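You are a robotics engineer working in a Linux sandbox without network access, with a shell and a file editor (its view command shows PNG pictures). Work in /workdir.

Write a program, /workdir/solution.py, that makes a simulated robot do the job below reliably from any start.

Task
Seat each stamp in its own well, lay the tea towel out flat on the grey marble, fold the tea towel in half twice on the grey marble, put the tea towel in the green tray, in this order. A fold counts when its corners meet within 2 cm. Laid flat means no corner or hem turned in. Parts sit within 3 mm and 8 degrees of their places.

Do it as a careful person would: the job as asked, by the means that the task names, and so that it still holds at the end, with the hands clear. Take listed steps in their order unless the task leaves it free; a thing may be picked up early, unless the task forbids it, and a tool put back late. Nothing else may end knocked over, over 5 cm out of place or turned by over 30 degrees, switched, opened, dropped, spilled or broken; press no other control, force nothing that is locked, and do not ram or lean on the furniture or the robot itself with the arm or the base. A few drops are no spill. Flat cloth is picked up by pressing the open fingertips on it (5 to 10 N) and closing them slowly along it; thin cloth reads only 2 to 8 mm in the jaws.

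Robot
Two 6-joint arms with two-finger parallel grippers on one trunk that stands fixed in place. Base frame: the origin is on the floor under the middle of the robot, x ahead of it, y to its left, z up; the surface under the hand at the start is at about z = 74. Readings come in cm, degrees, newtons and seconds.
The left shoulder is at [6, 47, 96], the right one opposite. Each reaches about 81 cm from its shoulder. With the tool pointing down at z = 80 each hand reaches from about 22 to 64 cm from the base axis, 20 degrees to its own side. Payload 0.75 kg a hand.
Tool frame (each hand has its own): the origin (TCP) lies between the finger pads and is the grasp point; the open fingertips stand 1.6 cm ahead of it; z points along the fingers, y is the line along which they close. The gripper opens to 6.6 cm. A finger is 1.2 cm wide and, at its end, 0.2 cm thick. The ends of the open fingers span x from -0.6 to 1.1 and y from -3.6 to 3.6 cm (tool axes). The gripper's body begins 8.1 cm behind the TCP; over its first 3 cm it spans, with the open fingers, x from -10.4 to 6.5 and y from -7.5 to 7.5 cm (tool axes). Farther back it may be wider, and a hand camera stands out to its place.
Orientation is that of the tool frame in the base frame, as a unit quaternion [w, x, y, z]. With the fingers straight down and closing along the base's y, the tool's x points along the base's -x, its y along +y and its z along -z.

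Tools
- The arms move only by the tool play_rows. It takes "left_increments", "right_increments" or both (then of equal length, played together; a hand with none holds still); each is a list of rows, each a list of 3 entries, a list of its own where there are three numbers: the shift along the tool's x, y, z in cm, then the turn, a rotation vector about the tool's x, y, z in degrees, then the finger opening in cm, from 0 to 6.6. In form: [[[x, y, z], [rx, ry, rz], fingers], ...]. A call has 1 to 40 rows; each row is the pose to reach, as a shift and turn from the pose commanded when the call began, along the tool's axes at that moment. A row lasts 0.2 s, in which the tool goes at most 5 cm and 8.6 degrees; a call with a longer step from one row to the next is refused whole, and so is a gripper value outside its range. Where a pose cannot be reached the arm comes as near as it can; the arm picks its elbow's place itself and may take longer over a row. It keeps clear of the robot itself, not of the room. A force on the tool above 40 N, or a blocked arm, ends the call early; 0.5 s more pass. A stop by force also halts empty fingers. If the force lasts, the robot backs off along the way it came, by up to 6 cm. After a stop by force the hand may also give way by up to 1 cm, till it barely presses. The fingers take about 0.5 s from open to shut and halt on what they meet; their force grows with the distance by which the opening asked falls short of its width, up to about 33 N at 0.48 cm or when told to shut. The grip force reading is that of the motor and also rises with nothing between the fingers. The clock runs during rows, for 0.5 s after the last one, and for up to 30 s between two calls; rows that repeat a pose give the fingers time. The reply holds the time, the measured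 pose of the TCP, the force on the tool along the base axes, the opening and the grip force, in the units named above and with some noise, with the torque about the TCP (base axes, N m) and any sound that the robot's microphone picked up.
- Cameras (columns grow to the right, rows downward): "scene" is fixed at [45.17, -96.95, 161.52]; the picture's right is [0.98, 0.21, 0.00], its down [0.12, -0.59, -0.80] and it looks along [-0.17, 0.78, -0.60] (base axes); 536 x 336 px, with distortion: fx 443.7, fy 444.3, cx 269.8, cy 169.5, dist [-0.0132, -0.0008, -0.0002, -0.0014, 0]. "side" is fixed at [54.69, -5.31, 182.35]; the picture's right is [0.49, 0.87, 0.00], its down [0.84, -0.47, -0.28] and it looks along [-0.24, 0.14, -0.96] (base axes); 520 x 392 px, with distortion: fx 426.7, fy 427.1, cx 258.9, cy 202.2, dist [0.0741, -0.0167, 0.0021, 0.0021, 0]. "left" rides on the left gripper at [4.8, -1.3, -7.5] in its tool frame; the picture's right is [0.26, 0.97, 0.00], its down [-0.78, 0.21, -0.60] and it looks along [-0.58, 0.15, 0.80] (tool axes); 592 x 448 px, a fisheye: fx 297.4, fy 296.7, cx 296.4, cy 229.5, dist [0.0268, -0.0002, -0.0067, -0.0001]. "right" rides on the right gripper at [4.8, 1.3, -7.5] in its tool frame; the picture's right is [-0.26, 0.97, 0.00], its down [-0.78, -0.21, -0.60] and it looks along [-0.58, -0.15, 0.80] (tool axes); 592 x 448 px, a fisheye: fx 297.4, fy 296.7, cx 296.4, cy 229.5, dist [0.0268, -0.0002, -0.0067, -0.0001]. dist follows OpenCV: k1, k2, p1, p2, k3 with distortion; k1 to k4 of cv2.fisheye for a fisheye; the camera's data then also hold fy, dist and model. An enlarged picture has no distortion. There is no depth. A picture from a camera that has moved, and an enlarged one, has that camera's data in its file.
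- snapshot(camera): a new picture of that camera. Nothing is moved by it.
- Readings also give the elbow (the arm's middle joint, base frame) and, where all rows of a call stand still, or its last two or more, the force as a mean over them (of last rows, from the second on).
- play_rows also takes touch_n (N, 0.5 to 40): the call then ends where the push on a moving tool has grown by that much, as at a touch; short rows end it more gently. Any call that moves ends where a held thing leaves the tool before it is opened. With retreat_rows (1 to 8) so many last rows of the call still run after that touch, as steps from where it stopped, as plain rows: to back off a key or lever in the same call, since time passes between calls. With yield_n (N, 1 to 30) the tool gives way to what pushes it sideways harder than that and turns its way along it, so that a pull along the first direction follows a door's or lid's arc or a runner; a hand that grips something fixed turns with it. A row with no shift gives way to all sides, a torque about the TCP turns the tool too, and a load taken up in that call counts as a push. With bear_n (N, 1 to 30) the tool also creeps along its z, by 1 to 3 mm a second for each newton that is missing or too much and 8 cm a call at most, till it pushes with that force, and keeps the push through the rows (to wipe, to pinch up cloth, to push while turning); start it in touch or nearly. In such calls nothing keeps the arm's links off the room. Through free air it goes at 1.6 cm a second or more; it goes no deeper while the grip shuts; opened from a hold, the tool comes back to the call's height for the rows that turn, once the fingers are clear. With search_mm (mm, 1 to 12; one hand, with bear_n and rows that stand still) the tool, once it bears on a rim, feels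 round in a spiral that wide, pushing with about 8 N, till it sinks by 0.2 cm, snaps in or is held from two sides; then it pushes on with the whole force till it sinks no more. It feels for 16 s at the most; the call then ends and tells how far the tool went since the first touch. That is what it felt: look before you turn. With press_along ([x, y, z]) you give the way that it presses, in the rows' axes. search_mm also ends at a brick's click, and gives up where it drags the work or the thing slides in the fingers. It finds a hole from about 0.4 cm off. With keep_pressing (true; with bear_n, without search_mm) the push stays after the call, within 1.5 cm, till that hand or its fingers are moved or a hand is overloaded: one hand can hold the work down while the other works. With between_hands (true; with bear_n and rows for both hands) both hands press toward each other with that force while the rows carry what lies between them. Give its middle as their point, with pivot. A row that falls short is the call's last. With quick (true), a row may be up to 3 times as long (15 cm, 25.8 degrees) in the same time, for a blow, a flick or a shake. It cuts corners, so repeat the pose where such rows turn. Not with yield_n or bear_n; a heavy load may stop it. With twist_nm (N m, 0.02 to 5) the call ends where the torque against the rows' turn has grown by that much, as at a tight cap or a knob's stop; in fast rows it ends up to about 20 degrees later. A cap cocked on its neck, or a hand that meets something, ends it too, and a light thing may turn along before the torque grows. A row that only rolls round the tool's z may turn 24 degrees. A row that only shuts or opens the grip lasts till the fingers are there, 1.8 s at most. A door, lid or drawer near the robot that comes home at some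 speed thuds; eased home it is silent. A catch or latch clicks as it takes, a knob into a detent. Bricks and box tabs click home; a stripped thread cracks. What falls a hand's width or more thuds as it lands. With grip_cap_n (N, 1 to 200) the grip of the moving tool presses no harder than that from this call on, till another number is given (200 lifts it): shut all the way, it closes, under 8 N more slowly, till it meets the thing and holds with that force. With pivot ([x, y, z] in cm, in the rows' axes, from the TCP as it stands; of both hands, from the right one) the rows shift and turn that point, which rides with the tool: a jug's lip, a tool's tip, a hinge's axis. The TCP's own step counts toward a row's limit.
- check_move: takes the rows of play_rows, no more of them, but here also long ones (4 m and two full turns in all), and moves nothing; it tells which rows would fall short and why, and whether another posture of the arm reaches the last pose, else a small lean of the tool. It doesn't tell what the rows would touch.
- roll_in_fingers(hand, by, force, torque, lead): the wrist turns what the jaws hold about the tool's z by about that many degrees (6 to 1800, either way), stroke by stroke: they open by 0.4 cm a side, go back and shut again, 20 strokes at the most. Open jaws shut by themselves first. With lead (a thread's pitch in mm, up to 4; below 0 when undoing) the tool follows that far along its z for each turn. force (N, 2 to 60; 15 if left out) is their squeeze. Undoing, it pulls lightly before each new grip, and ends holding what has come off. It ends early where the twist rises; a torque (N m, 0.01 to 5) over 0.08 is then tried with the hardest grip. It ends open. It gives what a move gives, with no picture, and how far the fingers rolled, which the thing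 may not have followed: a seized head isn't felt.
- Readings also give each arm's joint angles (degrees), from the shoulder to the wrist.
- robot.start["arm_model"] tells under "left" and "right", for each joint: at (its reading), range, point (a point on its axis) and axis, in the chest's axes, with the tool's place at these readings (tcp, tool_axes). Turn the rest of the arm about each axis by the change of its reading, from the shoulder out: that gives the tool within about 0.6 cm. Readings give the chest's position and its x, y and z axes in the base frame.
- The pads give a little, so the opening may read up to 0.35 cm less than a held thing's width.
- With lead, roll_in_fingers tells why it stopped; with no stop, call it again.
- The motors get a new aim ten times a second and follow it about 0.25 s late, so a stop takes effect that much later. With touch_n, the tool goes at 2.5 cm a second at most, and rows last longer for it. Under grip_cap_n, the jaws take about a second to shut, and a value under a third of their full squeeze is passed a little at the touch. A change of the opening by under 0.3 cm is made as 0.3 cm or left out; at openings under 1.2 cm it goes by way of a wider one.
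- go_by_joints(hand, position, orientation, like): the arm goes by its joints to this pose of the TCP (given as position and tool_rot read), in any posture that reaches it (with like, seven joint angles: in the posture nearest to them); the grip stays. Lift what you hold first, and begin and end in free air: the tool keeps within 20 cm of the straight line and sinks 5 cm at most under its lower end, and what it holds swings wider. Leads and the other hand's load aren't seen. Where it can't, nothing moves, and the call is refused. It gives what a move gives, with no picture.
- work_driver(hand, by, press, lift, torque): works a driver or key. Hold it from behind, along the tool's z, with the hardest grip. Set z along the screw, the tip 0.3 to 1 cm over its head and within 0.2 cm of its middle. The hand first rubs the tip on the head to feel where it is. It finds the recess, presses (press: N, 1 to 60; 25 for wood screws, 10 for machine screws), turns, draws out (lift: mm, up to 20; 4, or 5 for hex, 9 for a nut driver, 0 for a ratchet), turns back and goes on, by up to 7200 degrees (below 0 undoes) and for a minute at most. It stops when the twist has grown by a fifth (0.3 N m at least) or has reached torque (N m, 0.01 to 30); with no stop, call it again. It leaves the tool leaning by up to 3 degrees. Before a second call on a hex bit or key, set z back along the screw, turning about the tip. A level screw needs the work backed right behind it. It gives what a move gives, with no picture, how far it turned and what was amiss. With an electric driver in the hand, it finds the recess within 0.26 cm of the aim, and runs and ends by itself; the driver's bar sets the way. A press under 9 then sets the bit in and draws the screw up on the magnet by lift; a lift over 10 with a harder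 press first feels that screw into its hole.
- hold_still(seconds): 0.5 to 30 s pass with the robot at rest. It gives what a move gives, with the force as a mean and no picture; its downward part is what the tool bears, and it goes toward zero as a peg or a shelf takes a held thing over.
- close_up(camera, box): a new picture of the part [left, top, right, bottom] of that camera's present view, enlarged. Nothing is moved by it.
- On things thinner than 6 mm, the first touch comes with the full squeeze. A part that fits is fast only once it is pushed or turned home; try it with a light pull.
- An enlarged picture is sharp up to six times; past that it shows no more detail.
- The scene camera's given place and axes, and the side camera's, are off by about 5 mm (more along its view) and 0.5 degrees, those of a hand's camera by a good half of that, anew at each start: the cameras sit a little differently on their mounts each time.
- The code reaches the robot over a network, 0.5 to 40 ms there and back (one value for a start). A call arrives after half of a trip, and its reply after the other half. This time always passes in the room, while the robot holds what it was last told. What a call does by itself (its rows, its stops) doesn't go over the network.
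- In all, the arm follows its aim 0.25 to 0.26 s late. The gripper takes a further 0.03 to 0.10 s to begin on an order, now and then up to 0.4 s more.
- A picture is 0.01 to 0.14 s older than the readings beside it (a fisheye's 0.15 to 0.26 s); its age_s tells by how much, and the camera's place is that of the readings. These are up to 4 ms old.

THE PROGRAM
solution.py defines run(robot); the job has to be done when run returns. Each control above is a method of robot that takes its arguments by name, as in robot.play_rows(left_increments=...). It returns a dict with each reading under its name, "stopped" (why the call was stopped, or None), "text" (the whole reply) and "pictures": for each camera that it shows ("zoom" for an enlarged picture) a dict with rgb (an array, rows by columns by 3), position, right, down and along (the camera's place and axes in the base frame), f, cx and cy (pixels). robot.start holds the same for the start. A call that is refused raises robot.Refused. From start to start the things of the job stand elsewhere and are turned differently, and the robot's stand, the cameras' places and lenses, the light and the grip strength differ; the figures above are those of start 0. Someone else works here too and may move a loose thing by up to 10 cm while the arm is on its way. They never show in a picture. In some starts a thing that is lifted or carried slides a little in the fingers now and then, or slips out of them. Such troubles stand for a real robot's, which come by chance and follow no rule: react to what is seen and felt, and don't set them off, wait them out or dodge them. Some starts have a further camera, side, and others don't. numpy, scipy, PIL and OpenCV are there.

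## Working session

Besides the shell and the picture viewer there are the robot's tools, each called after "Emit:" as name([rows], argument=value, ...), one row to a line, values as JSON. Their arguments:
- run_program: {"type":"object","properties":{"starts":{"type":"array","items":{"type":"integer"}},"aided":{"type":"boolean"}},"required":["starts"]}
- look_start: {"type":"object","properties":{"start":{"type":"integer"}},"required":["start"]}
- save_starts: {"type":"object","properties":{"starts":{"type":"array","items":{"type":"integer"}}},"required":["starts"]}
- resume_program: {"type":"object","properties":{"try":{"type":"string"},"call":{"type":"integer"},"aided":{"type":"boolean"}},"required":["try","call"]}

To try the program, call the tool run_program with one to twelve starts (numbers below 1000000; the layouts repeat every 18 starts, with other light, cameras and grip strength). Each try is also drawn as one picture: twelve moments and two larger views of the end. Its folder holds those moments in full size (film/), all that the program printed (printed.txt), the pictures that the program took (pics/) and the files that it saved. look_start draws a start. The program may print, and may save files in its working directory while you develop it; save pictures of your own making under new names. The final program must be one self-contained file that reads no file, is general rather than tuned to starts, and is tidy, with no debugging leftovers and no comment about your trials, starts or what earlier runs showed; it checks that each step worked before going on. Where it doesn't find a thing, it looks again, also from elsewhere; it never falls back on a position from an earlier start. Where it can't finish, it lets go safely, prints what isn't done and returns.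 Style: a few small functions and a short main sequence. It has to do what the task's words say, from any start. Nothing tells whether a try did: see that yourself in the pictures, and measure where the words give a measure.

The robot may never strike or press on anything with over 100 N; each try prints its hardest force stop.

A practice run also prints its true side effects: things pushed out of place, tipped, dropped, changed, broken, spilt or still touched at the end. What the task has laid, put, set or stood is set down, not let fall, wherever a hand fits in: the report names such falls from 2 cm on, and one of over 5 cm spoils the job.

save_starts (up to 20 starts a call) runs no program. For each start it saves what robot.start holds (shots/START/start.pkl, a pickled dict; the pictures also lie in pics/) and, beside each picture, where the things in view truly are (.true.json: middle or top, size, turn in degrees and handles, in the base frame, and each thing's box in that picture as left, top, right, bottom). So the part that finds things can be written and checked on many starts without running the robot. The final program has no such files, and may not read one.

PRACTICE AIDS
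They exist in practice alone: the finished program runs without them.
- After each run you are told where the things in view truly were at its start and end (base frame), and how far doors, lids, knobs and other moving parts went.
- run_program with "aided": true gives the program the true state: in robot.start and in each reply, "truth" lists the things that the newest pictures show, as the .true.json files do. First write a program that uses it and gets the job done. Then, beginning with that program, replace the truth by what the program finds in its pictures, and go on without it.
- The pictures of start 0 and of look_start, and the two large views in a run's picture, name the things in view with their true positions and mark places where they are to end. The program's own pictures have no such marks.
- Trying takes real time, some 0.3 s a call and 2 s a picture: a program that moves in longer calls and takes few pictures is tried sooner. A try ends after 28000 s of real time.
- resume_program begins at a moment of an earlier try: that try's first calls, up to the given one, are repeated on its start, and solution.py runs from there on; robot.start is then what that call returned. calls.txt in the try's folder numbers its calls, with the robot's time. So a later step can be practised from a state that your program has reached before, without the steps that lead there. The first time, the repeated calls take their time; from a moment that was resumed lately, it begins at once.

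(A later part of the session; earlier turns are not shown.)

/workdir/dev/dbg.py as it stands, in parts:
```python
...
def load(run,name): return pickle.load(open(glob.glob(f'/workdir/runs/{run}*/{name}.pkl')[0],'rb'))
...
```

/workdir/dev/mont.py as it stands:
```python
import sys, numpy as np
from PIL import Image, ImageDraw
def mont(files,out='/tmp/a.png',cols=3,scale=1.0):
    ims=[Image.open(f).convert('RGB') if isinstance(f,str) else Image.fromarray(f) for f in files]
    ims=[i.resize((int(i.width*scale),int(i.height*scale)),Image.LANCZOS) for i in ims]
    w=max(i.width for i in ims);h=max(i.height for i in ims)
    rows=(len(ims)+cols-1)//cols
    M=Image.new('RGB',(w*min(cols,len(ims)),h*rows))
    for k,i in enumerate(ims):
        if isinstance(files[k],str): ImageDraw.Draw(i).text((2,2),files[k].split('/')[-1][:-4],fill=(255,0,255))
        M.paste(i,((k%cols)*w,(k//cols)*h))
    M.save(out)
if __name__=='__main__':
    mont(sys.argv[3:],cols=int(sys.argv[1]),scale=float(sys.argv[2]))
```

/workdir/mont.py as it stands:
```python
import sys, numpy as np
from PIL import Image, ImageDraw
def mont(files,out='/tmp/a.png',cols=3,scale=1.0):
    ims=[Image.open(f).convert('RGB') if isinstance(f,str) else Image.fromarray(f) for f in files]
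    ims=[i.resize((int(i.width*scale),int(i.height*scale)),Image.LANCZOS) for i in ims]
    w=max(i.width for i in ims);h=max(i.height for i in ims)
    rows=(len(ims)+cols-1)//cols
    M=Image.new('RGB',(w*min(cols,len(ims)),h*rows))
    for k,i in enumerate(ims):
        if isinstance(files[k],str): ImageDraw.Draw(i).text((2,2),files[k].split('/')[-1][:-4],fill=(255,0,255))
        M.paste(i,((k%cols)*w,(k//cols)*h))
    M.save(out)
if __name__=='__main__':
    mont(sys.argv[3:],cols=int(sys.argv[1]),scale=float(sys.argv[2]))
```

```bash
cd /workdir; cut -c1-230 runs/019_start3/log.txt | head -70; echo ......; grep -n -B3 -A2 "note" runs/019_start1/log.txt | cut -c1-260 | head -50
```

```text
[44s/75] calibrate() -> (pic, pic, pic, pic, pic, pic, pic, pic)
     fit 1 [ 50.75 -21.01  76.71   0.2    0.    -0.  ] 0.88 moved [ 0.2   0.06  0.01  0.03  0.   -0.  ]
     fit 2 [ 50.75 -21.01  76.72   0.19   0.    -0.  ] 0.84 moved [-0.   -0.    0.01 -0.01  0.   -0.  ]
     fit 3 [ 50.75 -21.01  76.72   0.19   0.    -0.  ] 0.84 moved [-0.  0.  0.  0.  0. -0.]
[54s/89] find_holder() -> [ 50.75 -21.01  76.72   0.19   0.    -0.  ]
[62s/100] loose_stamps(round) -> {square:[ 34.23 -11.51  76.7 ], oval:[ 34.43 -21.1   76.7 ], three-sided:[ 38.96 -30.18  76.7 ], diamond:[ 27.88 -13.96  76.7 ], oblong:[ 52.74 -13.75  76.7 ], round:[ 28.11 -28.32  76.7 ], six-sid
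     fit 4 [ 28.07 -28.24  74.94   2.51   0.01  -0.16] 1.0 moved [-0.04  0.07 -0.06  2.51  0.01 -0.16]
[65s/105] measure_stamp(round) -> [ 28.07 -28.24  74.94   2.51   0.01  -0.16]
[65s/105] grasp_turn(round) -> (R, 0)
[68.3s/108s]    fingers (3.0, 2.4, 0, 0)[] right at [ 27.97 -28.14  78.28] off [-0.1   0.11  0.04] F[1.0, 2.6, 5.1] gap 3.76 q[ 41  14 134   0  32   5]
[71s/111] take_stamp(round) -> ([ 27.93 -28.2   78.13], R)
     fit 5 [ 51.22 -14.21  80.43  -7.67  -1.79   2.26] 0.84 moved [  0.02   0.09  -0.2  -10.44  -1.95   2.5 ]
     lower_onto miss [-0.02  0.06  0.02] 1.94
[83s/131] press_home(round) -> True
[83.4s/131s]    fingers (2.4, 3.2, 3.2)[] right at [ 53.21 -13.57  79.04] off [0.1  0.08 0.47] F[3.9, 2.9, 10.3] gap 1.94 q[35 55 52  0 69 -1]
[85.8s/134s]    fingers (6.6,)[] right at [ 53.17 -13.7   83.6 ] off [ 0.06 -0.05  0.03] F[-0.6, -0.9, -5.9] gap 3.15 q[35 52 50  0 75 -1]
     fit 6 [ 53.22 -13.53  76.3    1.64  -0.28  -1.35] 1.0 moved [-0.21 -0.03  0.78  1.45 -0.29 -1.35]
[89s/140] is_seated(round) -> False
     fit 7 [ 34.18 -11.46  74.92  56.93   0.16  -0.09] 1.0 moved [-0.05  0.05 -0.08 56.93  0.16 -0.09]
[92s/146] measure_stamp(square) -> [ 34.18 -11.46  74.92  56.93   0.16  -0.09]
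[92s/146] grasp_turn(square) -> (R, 33.25)
[96.9s/151s]    fingers (3.0, 2.4, 0, 0)[] right at [ 34.1  -11.38  78.2 ] off [-0.08  0.08 -0.03] F[0.3, 2.5, 3.9] gap 3.76 q[52 35 94  0 51 54]
[100s/156] take_stamp(square) -> ([ 34.11 -11.44  78.12], R)
     fit 8 [ 51.34 -19.13  80.4   90.53  -0.28  -1.58] 0.64 moved [ 0.15  0.01 -0.26  0.16 -0.3  -1.73]
     lower_onto miss [0.02 0.   0.02] 1.94
[108s/171] press_home(square) -> True
[108.4s/171s]    fingers (2.4, 3.2, 3.2)[] right at [ 53.46 -18.52  79.02] off [0.13 0.02 0.36] F[4.7, 3.3, 10.4] gap 1.94 q[31 53 58  1 70 -1]
[111.1s/174s]    fingers (6.6,)[] right at [ 53.35 -18.54  83.68] off [0.02 0.   0.02] F[-0.9, 0.0, -5.8] gap 3.23 q[31 49 55  1 77 -1]
     fit 9 [ 53.32 -18.52  76.44   0.47   1.05  -0.46] 0.99 moved [-0.12 -0.02  0.92  0.28  1.04 -0.46]
[114s/179] is_seated(square) -> False
     fit 10 [ 28.   -21.    74.92  15.02   0.05  -0.17] 0.98 moved [-0.03  0.22 -0.08 15.02  0.05 -0.17]
[118s/184] measure_stamp(six-sided) -> [ 28.   -21.    74.92  15.02   0.05  -0.17]
[118s/184] grasp_turn(six-sided) -> (R, -14.83)
[120.8s/186s]    fingers (3.0, 2.4, 0, 0)[] right at [ 27.97 -20.96  78.24] off [-0.03  0.04  0.02] F[2.2, 2.4, 4.9] gap 3.8 q[ 50  20 123   0  37   9]
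[123s/189] take_stamp(six-sided) -> ([ 27.93 -21.03  78.13], R)
     fit 11 [ 51.22 -23.88  79.92  -1.85  -1.69   2.76] 0.45 moved [ 0.17  0.05 -0.66 -2.4  -1.59  2.92]
     fit 12 [ 50.84 -24.26  80.38  -0.64  -1.01   2.12] 0.38 moved [ 0.04 -0.01 -0.19 -0.94 -1.22  2.07]
     fit 13 [ 50.67 -24.45  80.53   1.23  -0.3   -2.33] 0.5 moved [ 0.09 -0.07 -0.14  0.96 -0.31 -2.38]
     lower_onto miss [ 0.03  0.01 -0.02] 1.94
[137s/213] press_home(six-sided) -> True
[136.6s/213s]    fingers (2.4, 3.2, 3.2)[] right at [ 53.04 -23.7   79.91] off [0.11 0.02 0.53] F[-0.4, 0.0, 10.4] gap 1.94 q[26 43 76  2 58 -4]
[139.5s/217s]    fingers (6.6,)[] right at [ 52.86 -23.77  84.37] off [-0.07 -0.06 -0.01] F[-0.2, -0.2, -6.2] gap 3.15 q[26 38 74  2 64 -4]
     fit 14 [ 53.42 -23.48  76.19  -1.01  -0.42  -0.26] 1.0 moved [-0.04  0.02  0.67 -1.19 -0.42 -0.26]
[143s/222] is_seated(six-sided) -> False
     fit 15 [ 34.48 -20.99  74.99  50.5    0.03   0.  ] 1.0 moved [ 0.05  0.11 -0.01 50.5   0.03  0.  ]
[146s/227] measure_stamp(oval) -> [ 34.48 -20.99  74.99  50.5    0.03   0.  ]
[146s/227] grasp_turn(oval) -> (R, -50.31)
[150.0s/231s]    fingers (3.0, 2.4, 0, 0)[] right at [ 34.42 -20.99  78.25] off [-0.06  0.01 -0.04] F[1.6, -0.2, 4.0] gap 3.76 q[ 43  26 112   0  42 -29]
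[153s/236] take_stamp(oval) -> ([ 34.3  -20.94  78.19], R)
     fit 16 [ 51.08 -28.55  80.64   0.43   0.09   0.08] 1.0 moved [-0.07  0.12  0.1   0.01  0.19  0.14]
     lower_onto miss [ 0.02 -0.03 -0.03] 1.94
[161.5s/250s]    fingers (0, 0)['bear_n', 'search_mm', 'press_along'] right at [ 53.59 -28.44  79.02] off [ 0.12 -0.01  0.72] F[-1.7, -1.5, 12.0] gap 1.94 q[21 43 77  0 60 -1]
   note: 178.3 play_rows ['the right tool went since the first touch: [-0.24, -0.11, -0.01]']
[178s/290] press_home(oval) -> False
     fit 17 [ 51.17 -29.82  80.62  -1.2   -0.61   0.83] 1.0 moved [-0.03  0.01  0.03 -0.23  0.03  0.53]
     lower_onto miss [-0.02 -0.02 -0.  ] 1.94
[189.0s/313s]    fingers (0, 0)['bear_n', 'search_mm', 'press_along'] right at [ 53.8  -28.42  79.88] off [ 0.51 -1.02  1.62] F[-5.9, -2.5, 20.4] gap 1.94 q[22 42 77 -1 60  1]
   note: 201.5 play_rows ['the right tool went since the first touch: [-0.57, 1.12, 0.0]']
[202s/342] press_home(oval) -> False
     fit 18 [ 50.98 -28.62  80.34 -13.    -3.38   0.22] 0.94 moved [ -0.06  -0.22  -0.01 -13.37  -3.58   0.51]
     lower_onto miss [0.02 0.01 0.04] 1.94
[212.1s/367s]    fingers (0, 0)['bear_n', 'search_mm', 'press_along'] right at [ 53.92 -28.37  79.88] off [0.59 0.47 1.35] F[-4.5, -2.5, 19.1] gap 1.94 q[ 20  41  79   4  57 -18]
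   note: 220.5 play_rows ['the right tool went since the first touch: [-0.16, 0.98, 0.03]']
[220s/385] press_home(oval) -> False
the oval stamp did not go into its well
[220.5s/385s]    fingers (3.2, 3.2)[] right at [ 53.76 -27.34  79.93] off [0. 0. 0.] F[-14.4, -9.1, 11.3] gap 1.94 q[ 21  42  76   4  59 -16]
     fit 19 [ 39.69 -30.35  74.74  -3.43  -0.15  -0.07] 0.69 moved [ 0.73 -0.16 -0.26 -3.43 -0.15 -0.07]
[225s/394] measure_stamp(three-sided) -> [ 39.69 -30.35  74.74  -3.43  -0.15  -0.07]
[225s/394] grasp_turn(three-sided) -> (R, 3.62)
[228.2s/398s]    fingers (3.0, 2.4, 0, 0)[] right at [ 39.7  -29.88  78.02] off [ 0.02  0.46 -0.02] F[1.4, 1.7, 8.2] gap 3.76 q[ 27  25 114   0  41  -8]
......
46-     fit 15 [ 50.66 -19.31  80.68   0.62  -0.38   0.09] 0.99 moved [-0.15  0.09  0.06  0.57 -0.18  0.25]
47-     lower_onto miss [-0.03  0.02 -0.05] 1.96
48-[149.3s/223s]    fingers (0, 0)['bear_n', 'search_mm', 'press_along'] right at [ 53.13 -18.74  79.14] off [ 0.09 -0.05  0.69] F[2.0, 1.9, 15.0] gap 1.96 q[31 51 62  0 67  0]
49:   note: 166.0 play_rows ['the right tool went since the first touch: [-0.28, -0.37, 0.01]']
50-[166s/260] press_home(oval) -> False
51-     fit 16 [ 50.92 -20.02  79.97   0.18  -1.32   0.73] 0.93 moved [-0.   -0.    0.02  0.67 -0.2   0.58]
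52-     lower_onto miss [ 0.11  0.08 -0.1 ] 1.96
53-[176.6s/284s]    fingers (0, 0)['bear_n', 'search_mm', 'press_along'] right at [ 53.39 -18.56  80.01] off [ 0.71 -0.48  1.31] F[6.3, 5.6, 21.3] gap 1.96 q[31 49 62 -1 67  2]
54:   note: 188.7 play_rows ['the right tool went since the first touch: [-0.15, 0.95, -0.02]']
55-[189s/314] press_home(oval) -> False
56-     fit 17 [ 50.72 -19.48  80.13   0.94   0.44   1.23] 0.99 moved [-0.01  0.03  0.02  1.14  0.55  0.69]
57-     lower_onto miss [-0.03 -0.04  0.  ] 1.96
58-[199.1s/335s]    fingers (0, 0)['bear_n', 'search_mm', 'press_along'] right at [ 53.42 -18.55  79.98] off [0.57 0.14 1.3 ] F[2.4, 1.9, 18.4] gap 1.96 q[31 49 63 -1 65  2]
59:   note: 211.5 play_rows ['the right tool went since the first touch: [-0.2, 1.0, -0.03]']
60-[212s/365] press_home(oval) -> False
61-the oval stamp did not go into its well
--
69-     fit 19 [ 45.18  -6.4   80.52 119.9   -1.92   0.52] 0.67 moved [ 0.07 -0.12 -0.12 -0.38 -1.88  0.48]
70-     lower_onto miss [-0.08 -0.   -0.01] 1.96
71-[249.5s/429s]    fingers (0, 0)['bear_n', 'search_mm', 'press_along'] right at [47.31 -5.   79.73] off [0.32 0.11 1.2 ] F[-0.3, -0.4, 15.1] gap 1.96 q[45 59 45  1 74 -1]
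72:   note: 266.2 play_rows ['the right tool went since the first touch: [-0.25, 0.43, -0.08]']
73-[266s/465] press_home(three-sided) -> False
74-     fit 20 [ 45.44  -5.68  79.24 118.18   1.05  -2.88] 0.69 moved [ 0.59  0.28 -0.83 -1.8   0.99 -2.9 ]
--
93-     fit 24 [ 45.31 -18.06  80.35  -1.8    1.07   0.63] 0.79 moved [-0.05  0.08  0.13 -1.49  0.68  0.76]
94-     lower_onto miss [-0.07 -0.01 -0.11] 1.96
95-[312.7s/539s]    fingers (0, 0)['bear_n', 'search_mm', 'press_along'] right at [ 48.01 -17.3   79.69] off [0.37 0.49 1.4 ] F[-10.3, -7.0, 22.5] gap 1.96 q[36 42 77 -1 59 -1]
96:   note: 324.2 play_rows ['the right tool went since the first touch: [-0.73, 0.98, 0.03]']
97-[324s/560] press_home(oblong) -> False
98-     fit 25 [ 45.14 -18.28  79.79   1.69   6.13   2.18] 0.68 moved [ 0.09  0.02 -0.27  1.59  6.08  1.84]
99-     lower_onto miss [ 0.05 -0.01  0.01] 1.96
100-[333.1s/576s]    fingers (0, 0)['bear_n', 'search_mm', 'press_along'] right at [ 47.73 -17.29  79.71] off [-0.05  0.08  1.23] F[-2.4, -2.4, 24.7] gap 1.94 q[38 44 74 -7 64  6]
101:   note: 336.0 play_rows ['the right tool went since the first touch: [-0.13, -0.06, -0.72]', 'stopped in row 2 (right hand): it sank and bears again, or is held from two sides; the commanded pose is now the measured one']
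102-[336s/582] press_home(oblong) -> False
103-     fit 26 [ 45.29 -17.68  81.56   0.27   0.31  -2.02] 0.67 moved [-0.04  0.02  0.08  0.53 -0.5  -1.02]
104-     lower_onto miss [-0.09  0.19 -0.05] 1.96
105-[346.6s/601s]    fingers (0, 0)['bear_n', 'search_mm', 'press_along'] right at [ 47.97 -16.8   79.82] off [0.84 0.62 2.86] F[-4.3, -3.5, 22.1] gap 1.96 q[38 43 74 -6 62  7]
106:   note: 363.3 play_rows ['the right tool went since the first touch: [0.03, -0.42, -0.18]']
107-[363s/629] press_home(oblong) -> False
108-the oblong stamp did not go into its well
--
126-     fit 30 [ 50.55 -19.35  80.29   0.51  -0.18   0.66] 1.0 moved [-0.05  0.03 -0.04  0.53 -0.01  0.49]
127-     lower_onto miss [-0.02 -0.05  0.15] 1.96
128-[413.8s/701s]    fingers (0, 0)['bear_n', 'search_mm', 'press_along'] right at [ 53.03 -18.77  79.  ] off [ 0.18 -0.    0.63] F[3.1, 3.5, 13.4] gap 1.96 q[31 51 62  0 67  1]
129:   note: 430.5 play_rows ['the right tool went since the first touch: [-0.25, -0.2, 0.0]']
130-[430s/726] press_home(oval) -> False
131-     fit 31 [ 50.26 -19.5   79.8    0.03  -1.34   1.68] 0.91 moved [-0.02 -0.02  0.01  0.36 -0.49  0.79]
132-     lower_onto miss [-0.07  0.06 -0.07] 1.96
133-[441.1s/743s]    fingers (0, 0)['bear_n', 'search_mm', 'press_along'] right at [ 53.28 -18.5   79.87] off [0.35 0.07 1.28] F[2.7, 1.6, 21.1] gap 1.96 q[31 50 62 -1 66  1]
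134:   note: 454.4 play_rows ['the right tool went since the first touch: [-0.08, 0.91, -0.03]']
```

View /workdir/runs/019_start1/film.png

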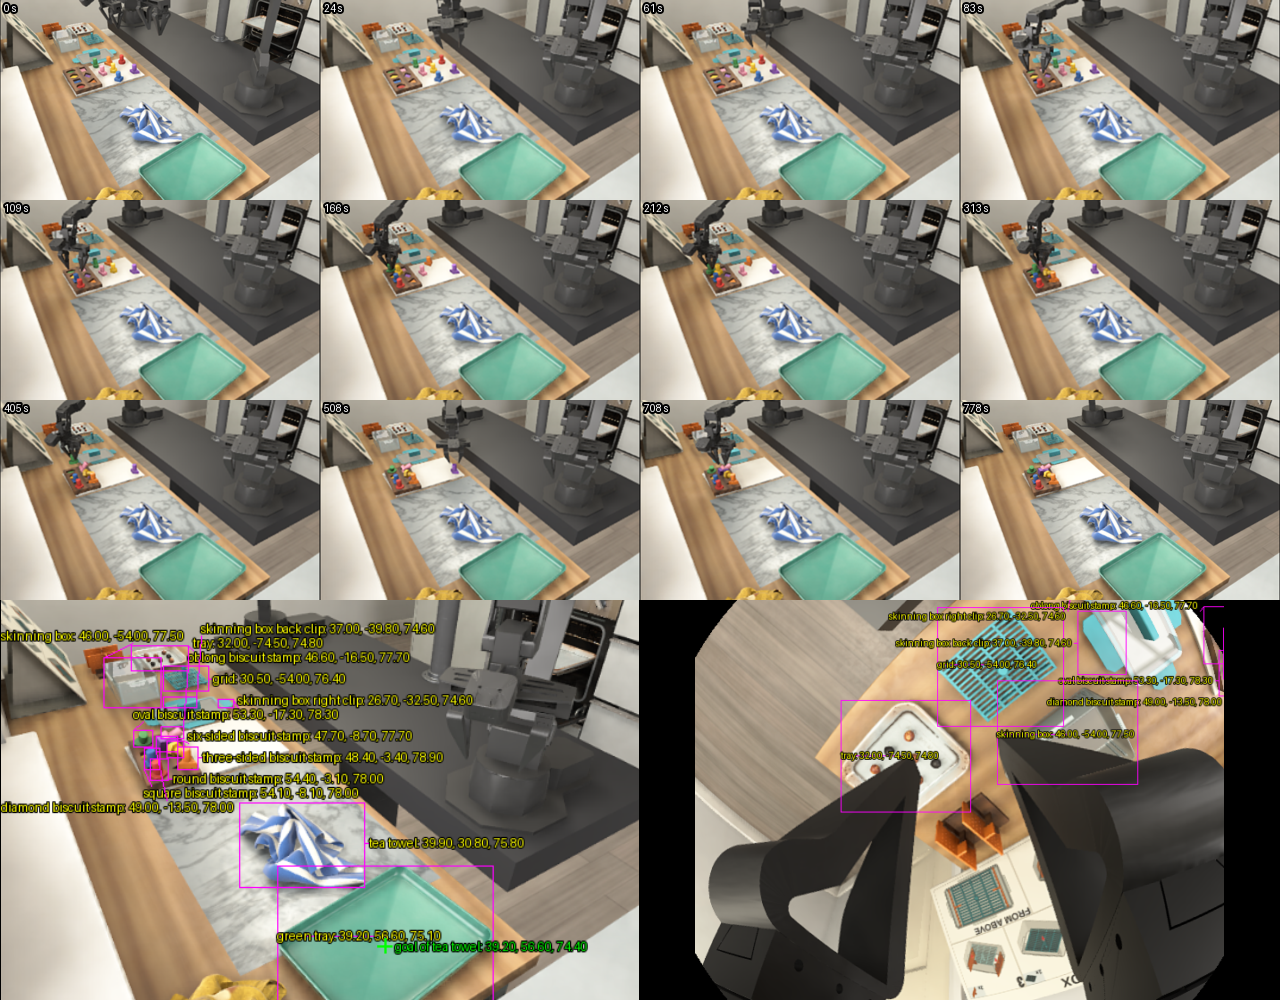

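```bash
cd /workdir; grep -n -B6 -A1 -i "force\b.*stop\|stopped" runs/019_start1/log.txt | grep -v "fit \|lower_onto" | cut -c1-250 | tail -32; cd dev; python3 - <<'E'
from mont import mont
import cv2,glob
F=[glob.glob(f'../runs/019_start3/dbg/{n:03d}_*')[0] for n in(5,6,8,9,11,14,16,19)]
mont([cv2.resize(cv2.imread(f)[...,::-1],(400,400),interpolation=cv2.INTER_AREA) for f in F],cols=4)
E
```

```text
95-[312.7s/539s]    fingers (0, 0)['bear_n', 'search_mm', 'press_along'] right at [ 48.01 -17.3   79.69] off [0.37 0.49 1.4 ] F[-10.3, -7.0, 22.5] gap 1.96 q[36 42 77 -1 59 -1]
96-   note: 324.2 play_rows ['the right tool went since the first touch: [-0.73, 0.98, 0.03]']
97-[324s/560] press_home(oblong) -> False
100-[333.1s/576s]    fingers (0, 0)['bear_n', 'search_mm', 'press_along'] right at [ 47.73 -17.29  79.71] off [-0.05  0.08  1.23] F[-2.4, -2.4, 24.7] gap 1.94 q[38 44 74 -7 64  6]
101:   note: 336.0 play_rows ['the right tool went since the first touch: [-0.13, -0.06, -0.72]', 'stopped in row 2 (right hand): it sank and bears again, or is held from two sides; the commanded pose is now the measured one']
102-[336s/582] press_home(oblong) -> False
--
147-[506s/840] measure_stamp(diamond) -> [26.71 -4.67 74.61 24.95  0.28 -0.04]
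148-[506s/840] grasp_turn(diamond) -> (R, -24.95)
149-[509.6s/844s]    fingers (3.0, 2.4, 0, 0)[] right at [26.56 -4.62 78.02] off [-0.15  0.04  0.11] F[1.1, 2.2, 4.1] gap 3.76 q[64 38 89  0 53 -2]
150-[512s/849] take_stamp(diamond) -> ([26.61 -4.65 77.94], R)
152:   note: 521.7 play_rows ['stopped in row 4 (right hand): the force on the tool passed its limit at 40 N (the readings are from after the stop); the commanded pose is now the measured one']
154-[523.6s/872s]    fingers (0, 0)['bear_n', 'search_mm', 'press_along'] right at [ 47.95 -10.66  82.38] off [0.36 0.29 1.92] F[3.4, 4.5, 16.8] gap 1.96 q[41 42 72  0 56 -1]
155-   note: 535.1 play_rows ['the right tool went since the first touch: [-0.72, 0.73, -0.02]']
156-[535s/896] press_home(diamond) -> False
159:   note: 545.2 play_rows ['stopped in row 7 (right hand): the force on the tool passed its limit at 44 N (the readings are from after the stop); the commanded pose is now the measured one']
160-[545.2s/918s]    fingers (0, 0)['bear_n', 'search_mm', 'press_along'] right at [ 47.68 -11.54  82.13] off [0. 0. 0.] F[0.1, 0.0, 5.3] gap 1.96 q[39 41 74  6 55 -8]
161-   note: 552.1 play_rows ['the right tool went since the first touch: [0.42, -0.75, -0.22]']
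162-[552s/932] press_home(diamond) -> False
165:   note: 561.6 play_rows ['stopped in row 4 (right hand): the force on the tool passed its limit at 41 N (the readings are from after the stop); the commanded pose is now the measured one']
166-[561.6s/952s]    fingers (0, 0)['bear_n', 'search_mm', 'press_along'] right at [ 47.07 -11.25  82.12] off [0. 0. 0.] F[-1.2, -0.6, 4.3] gap 1.96 q[41 39 79  0 49 -3]
```

View /tmp/a.png

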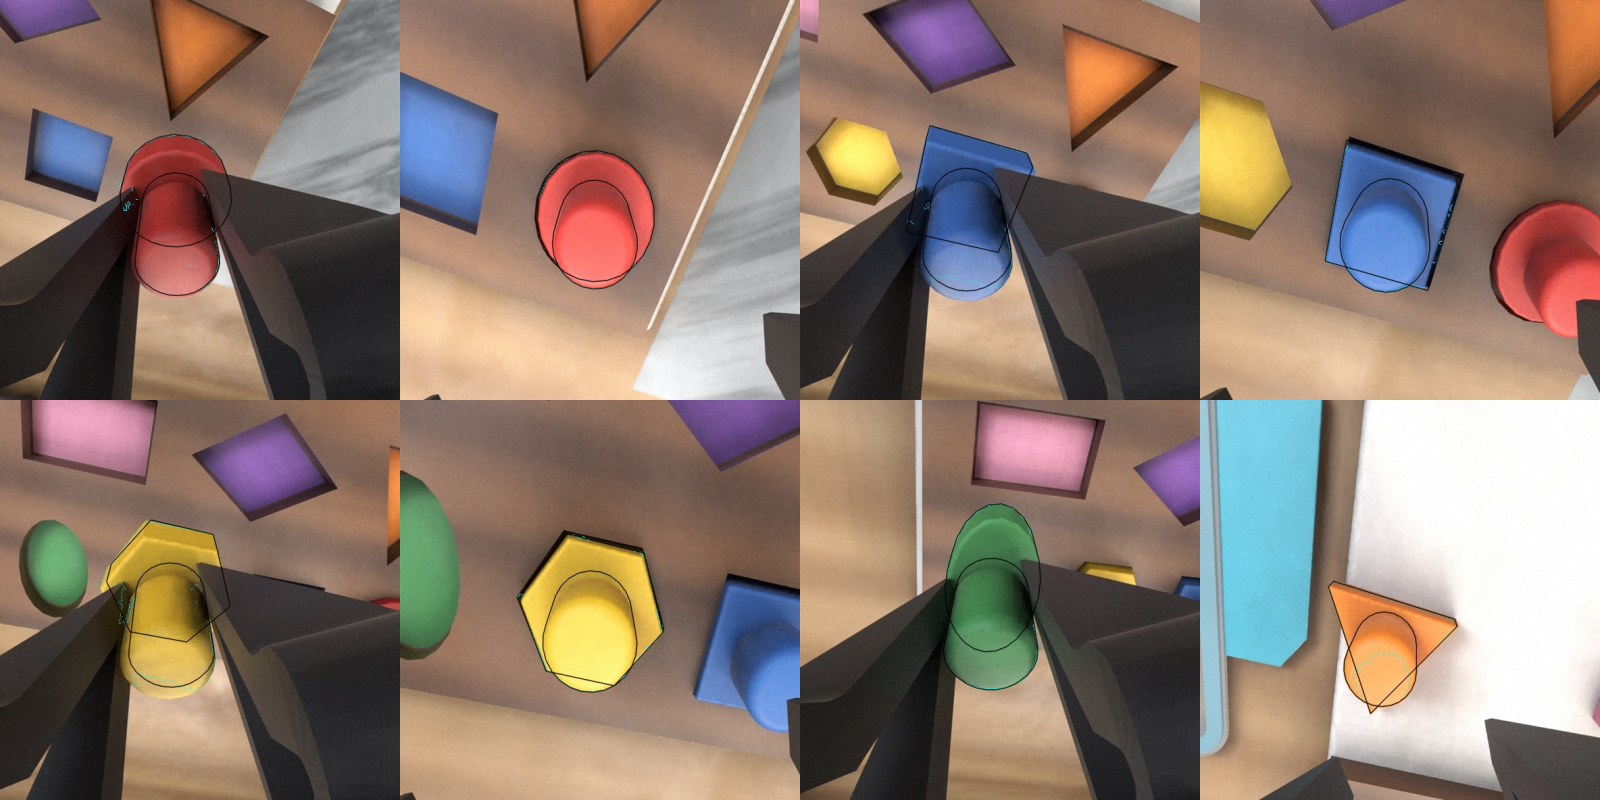

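```bash
cd /workdir; ls runs/019_start1/film; tail -8 runs/019_start1/calls.txt | cut -c1-200; cd dev; python3 - <<'E'
from mont import mont
import cv2,glob,json
F=sorted(glob.glob('../runs/019_start1/film/*.png'))
I=[cv2.imread(f)[...,::-1] for f in F]; print([i.shape for i in I][:2])
mont([cv2.resize(I[k][:130,:200],None,fx=2,fy=2) for k in(0,3,9,10,11)],cols=3)
seen={}
for s in range(18):
    for f in glob.glob(f'../shots/{s}/pics/*.true.json'):
        T={t['name']:t for t in json.load(open(f))['things']}
        if 'stamp holder' in T: yh=T['stamp holder']['centre'][1]
        for n in T: seen[n]=1
print(list(seen))
E
```

```text
00_0s.png
01_24s.png
02_61s.png
03_83s.png
04_109s.png
05_166s.png
06_212s.png
07_313s.png
08_405s.png
09_508s.png
10_708s.png
11_778s.png
517 771.0 s play_rows
518 772.1 s hold_still
519 772.1 s snapshot
520 774.0 s go_by_joints
521 775.0 s hold_still
522 775.1 s snapshot
523 776.0 s play_rows
524 778.5 s go_by_joints
[(400, 640, 3), (400, 640, 3)]
['round biscuit stamp', 'square biscuit stamp', 'six-sided biscuit stamp', 'oval biscuit stamp', 'three-sided biscuit stamp', 'diamond biscuit stamp', 'oblong biscuit stamp', 'tea towel', 'grey marble', 'towel tray', 'drying board', 'stamp holder', 'skinning box front clip', 'green tray', 'skinning box lid', 'skinning box right clip', 'skinning box left clip', 'skinning box back clip']
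```

View /tmp/a.png

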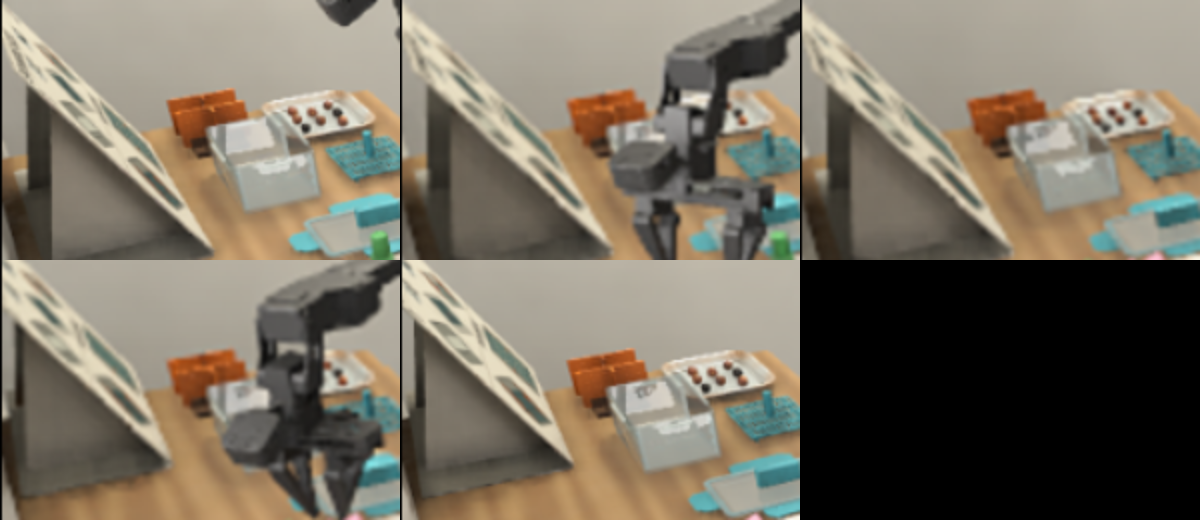

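```bash
cd /workdir; sed -n '167,215p' runs/019_start1/log.txt | grep -v "lower_onto\|fingers" | cut -c1-330
```

```text
   note: 572.7 play_rows ['the right tool went since the first touch: [0.63, -1.26, -0.29]']
[573s/980] press_home(diamond) -> False
the diamond stamp did not go into its well
[596s/1014] loose_stamps(oblong) -> {six-sided:[48.48 -8.92 76.7 ], diamond:[ 49.51 -12.87  76.7 ], square:[42.02 18.78 76.7 ], oval:[ 65.94 -49.25  76.7 ]}
the oblong stamp was not seen
[617s/1050] loose_stamps(round) -> {six-sided:[48.55 -8.92 76.7 ], diamond:[ 49.52 -12.82  76.7 ], square:[42.13 18.56 76.7 ], oval:[ 65.72 -49.06  76.7 ]}
the round stamp was not seen
     fit 37 [ 40.79  18.68  76.   -10.14  -0.    -0.01] 0.2 moved [ -1.34   0.13   1.   -10.14  -0.    -0.01]
[622s/1057] measure_stamp(square) -> None
the square stamp was not seen
     fit 38 [47.   -9.28 79.34 34.36  0.03 -0.09] 0.11 moved [-1.55 -0.36  4.34 34.36  0.03 -0.09]
[626s/1064] measure_stamp(six-sided) -> None
the six-sided stamp was not seen
     fit 39 [ 65.72 -49.06  75.     0.     0.     0.  ] 0.0 moved [0. 0. 0. 0. 0. 0.]
[630s/1070] measure_stamp(oval) -> None
the oval stamp was not seen
[651s/1103] loose_stamps(three-sided) -> {six-sided:[48.58 -8.95 76.7 ], diamond:[ 49.53 -12.82  76.7 ], square:[42.09 18.52 76.7 ]}
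the three-sided stamp was not seen
     fit 40 [ 47.5  -13.68  81.52 135.73   0.25  -0.27] 0.26 moved [ -2.02  -0.87   6.52 135.73   0.25  -0.27]
[654s/1108] measure_stamp(diamond) -> None
the diamond stamp was not seen
[676s/1142] loose_stamps(oblong) -> {six-sided:[48.56 -8.89 76.7 ], diamond:[ 49.49 -12.83  76.7 ], square:[42.1  18.61 76.7 ]}
the oblong stamp was not seen
[697s/1177] loose_stamps(round) -> {six-sided:[48.63 -8.94 76.7 ], diamond:[ 49.5  -12.85  76.7 ], square:[42.09 18.59 76.7 ]}
the round stamp was not seen
     fit 41 [39.91 17.5  76.59 24.04 -0.02 -0.06] 0.28 moved [-2.18 -1.08  1.59 24.04 -0.02 -0.06]
[702s/1182] measure_stamp(square) -> None
the square stamp was not seen
     fit 42 [47.06 -9.38 78.96 -0.04  0.08 -0.02] 0.08 moved [-1.57 -0.44  3.96 -0.04  0.08 -0.02]
[707s/1188] measure_stamp(six-sided) -> None
the six-sided stamp was not seen
[728s/1216] loose_stamps(oval) -> {six-sided:[48.55 -8.9  76.7 ], diamond:[ 49.53 -12.85  76.7 ], square:[42.16 18.5  76.7 ]}
the oval stamp was not seen
[750s/1248] loose_stamps(three-sided) -> {six-sided:[48.55 -8.9  76.7 ], diamond:[ 49.47 -12.84  76.7 ], square:[42.09 18.59 76.7 ]}
the three-sided stamp was not seen
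```

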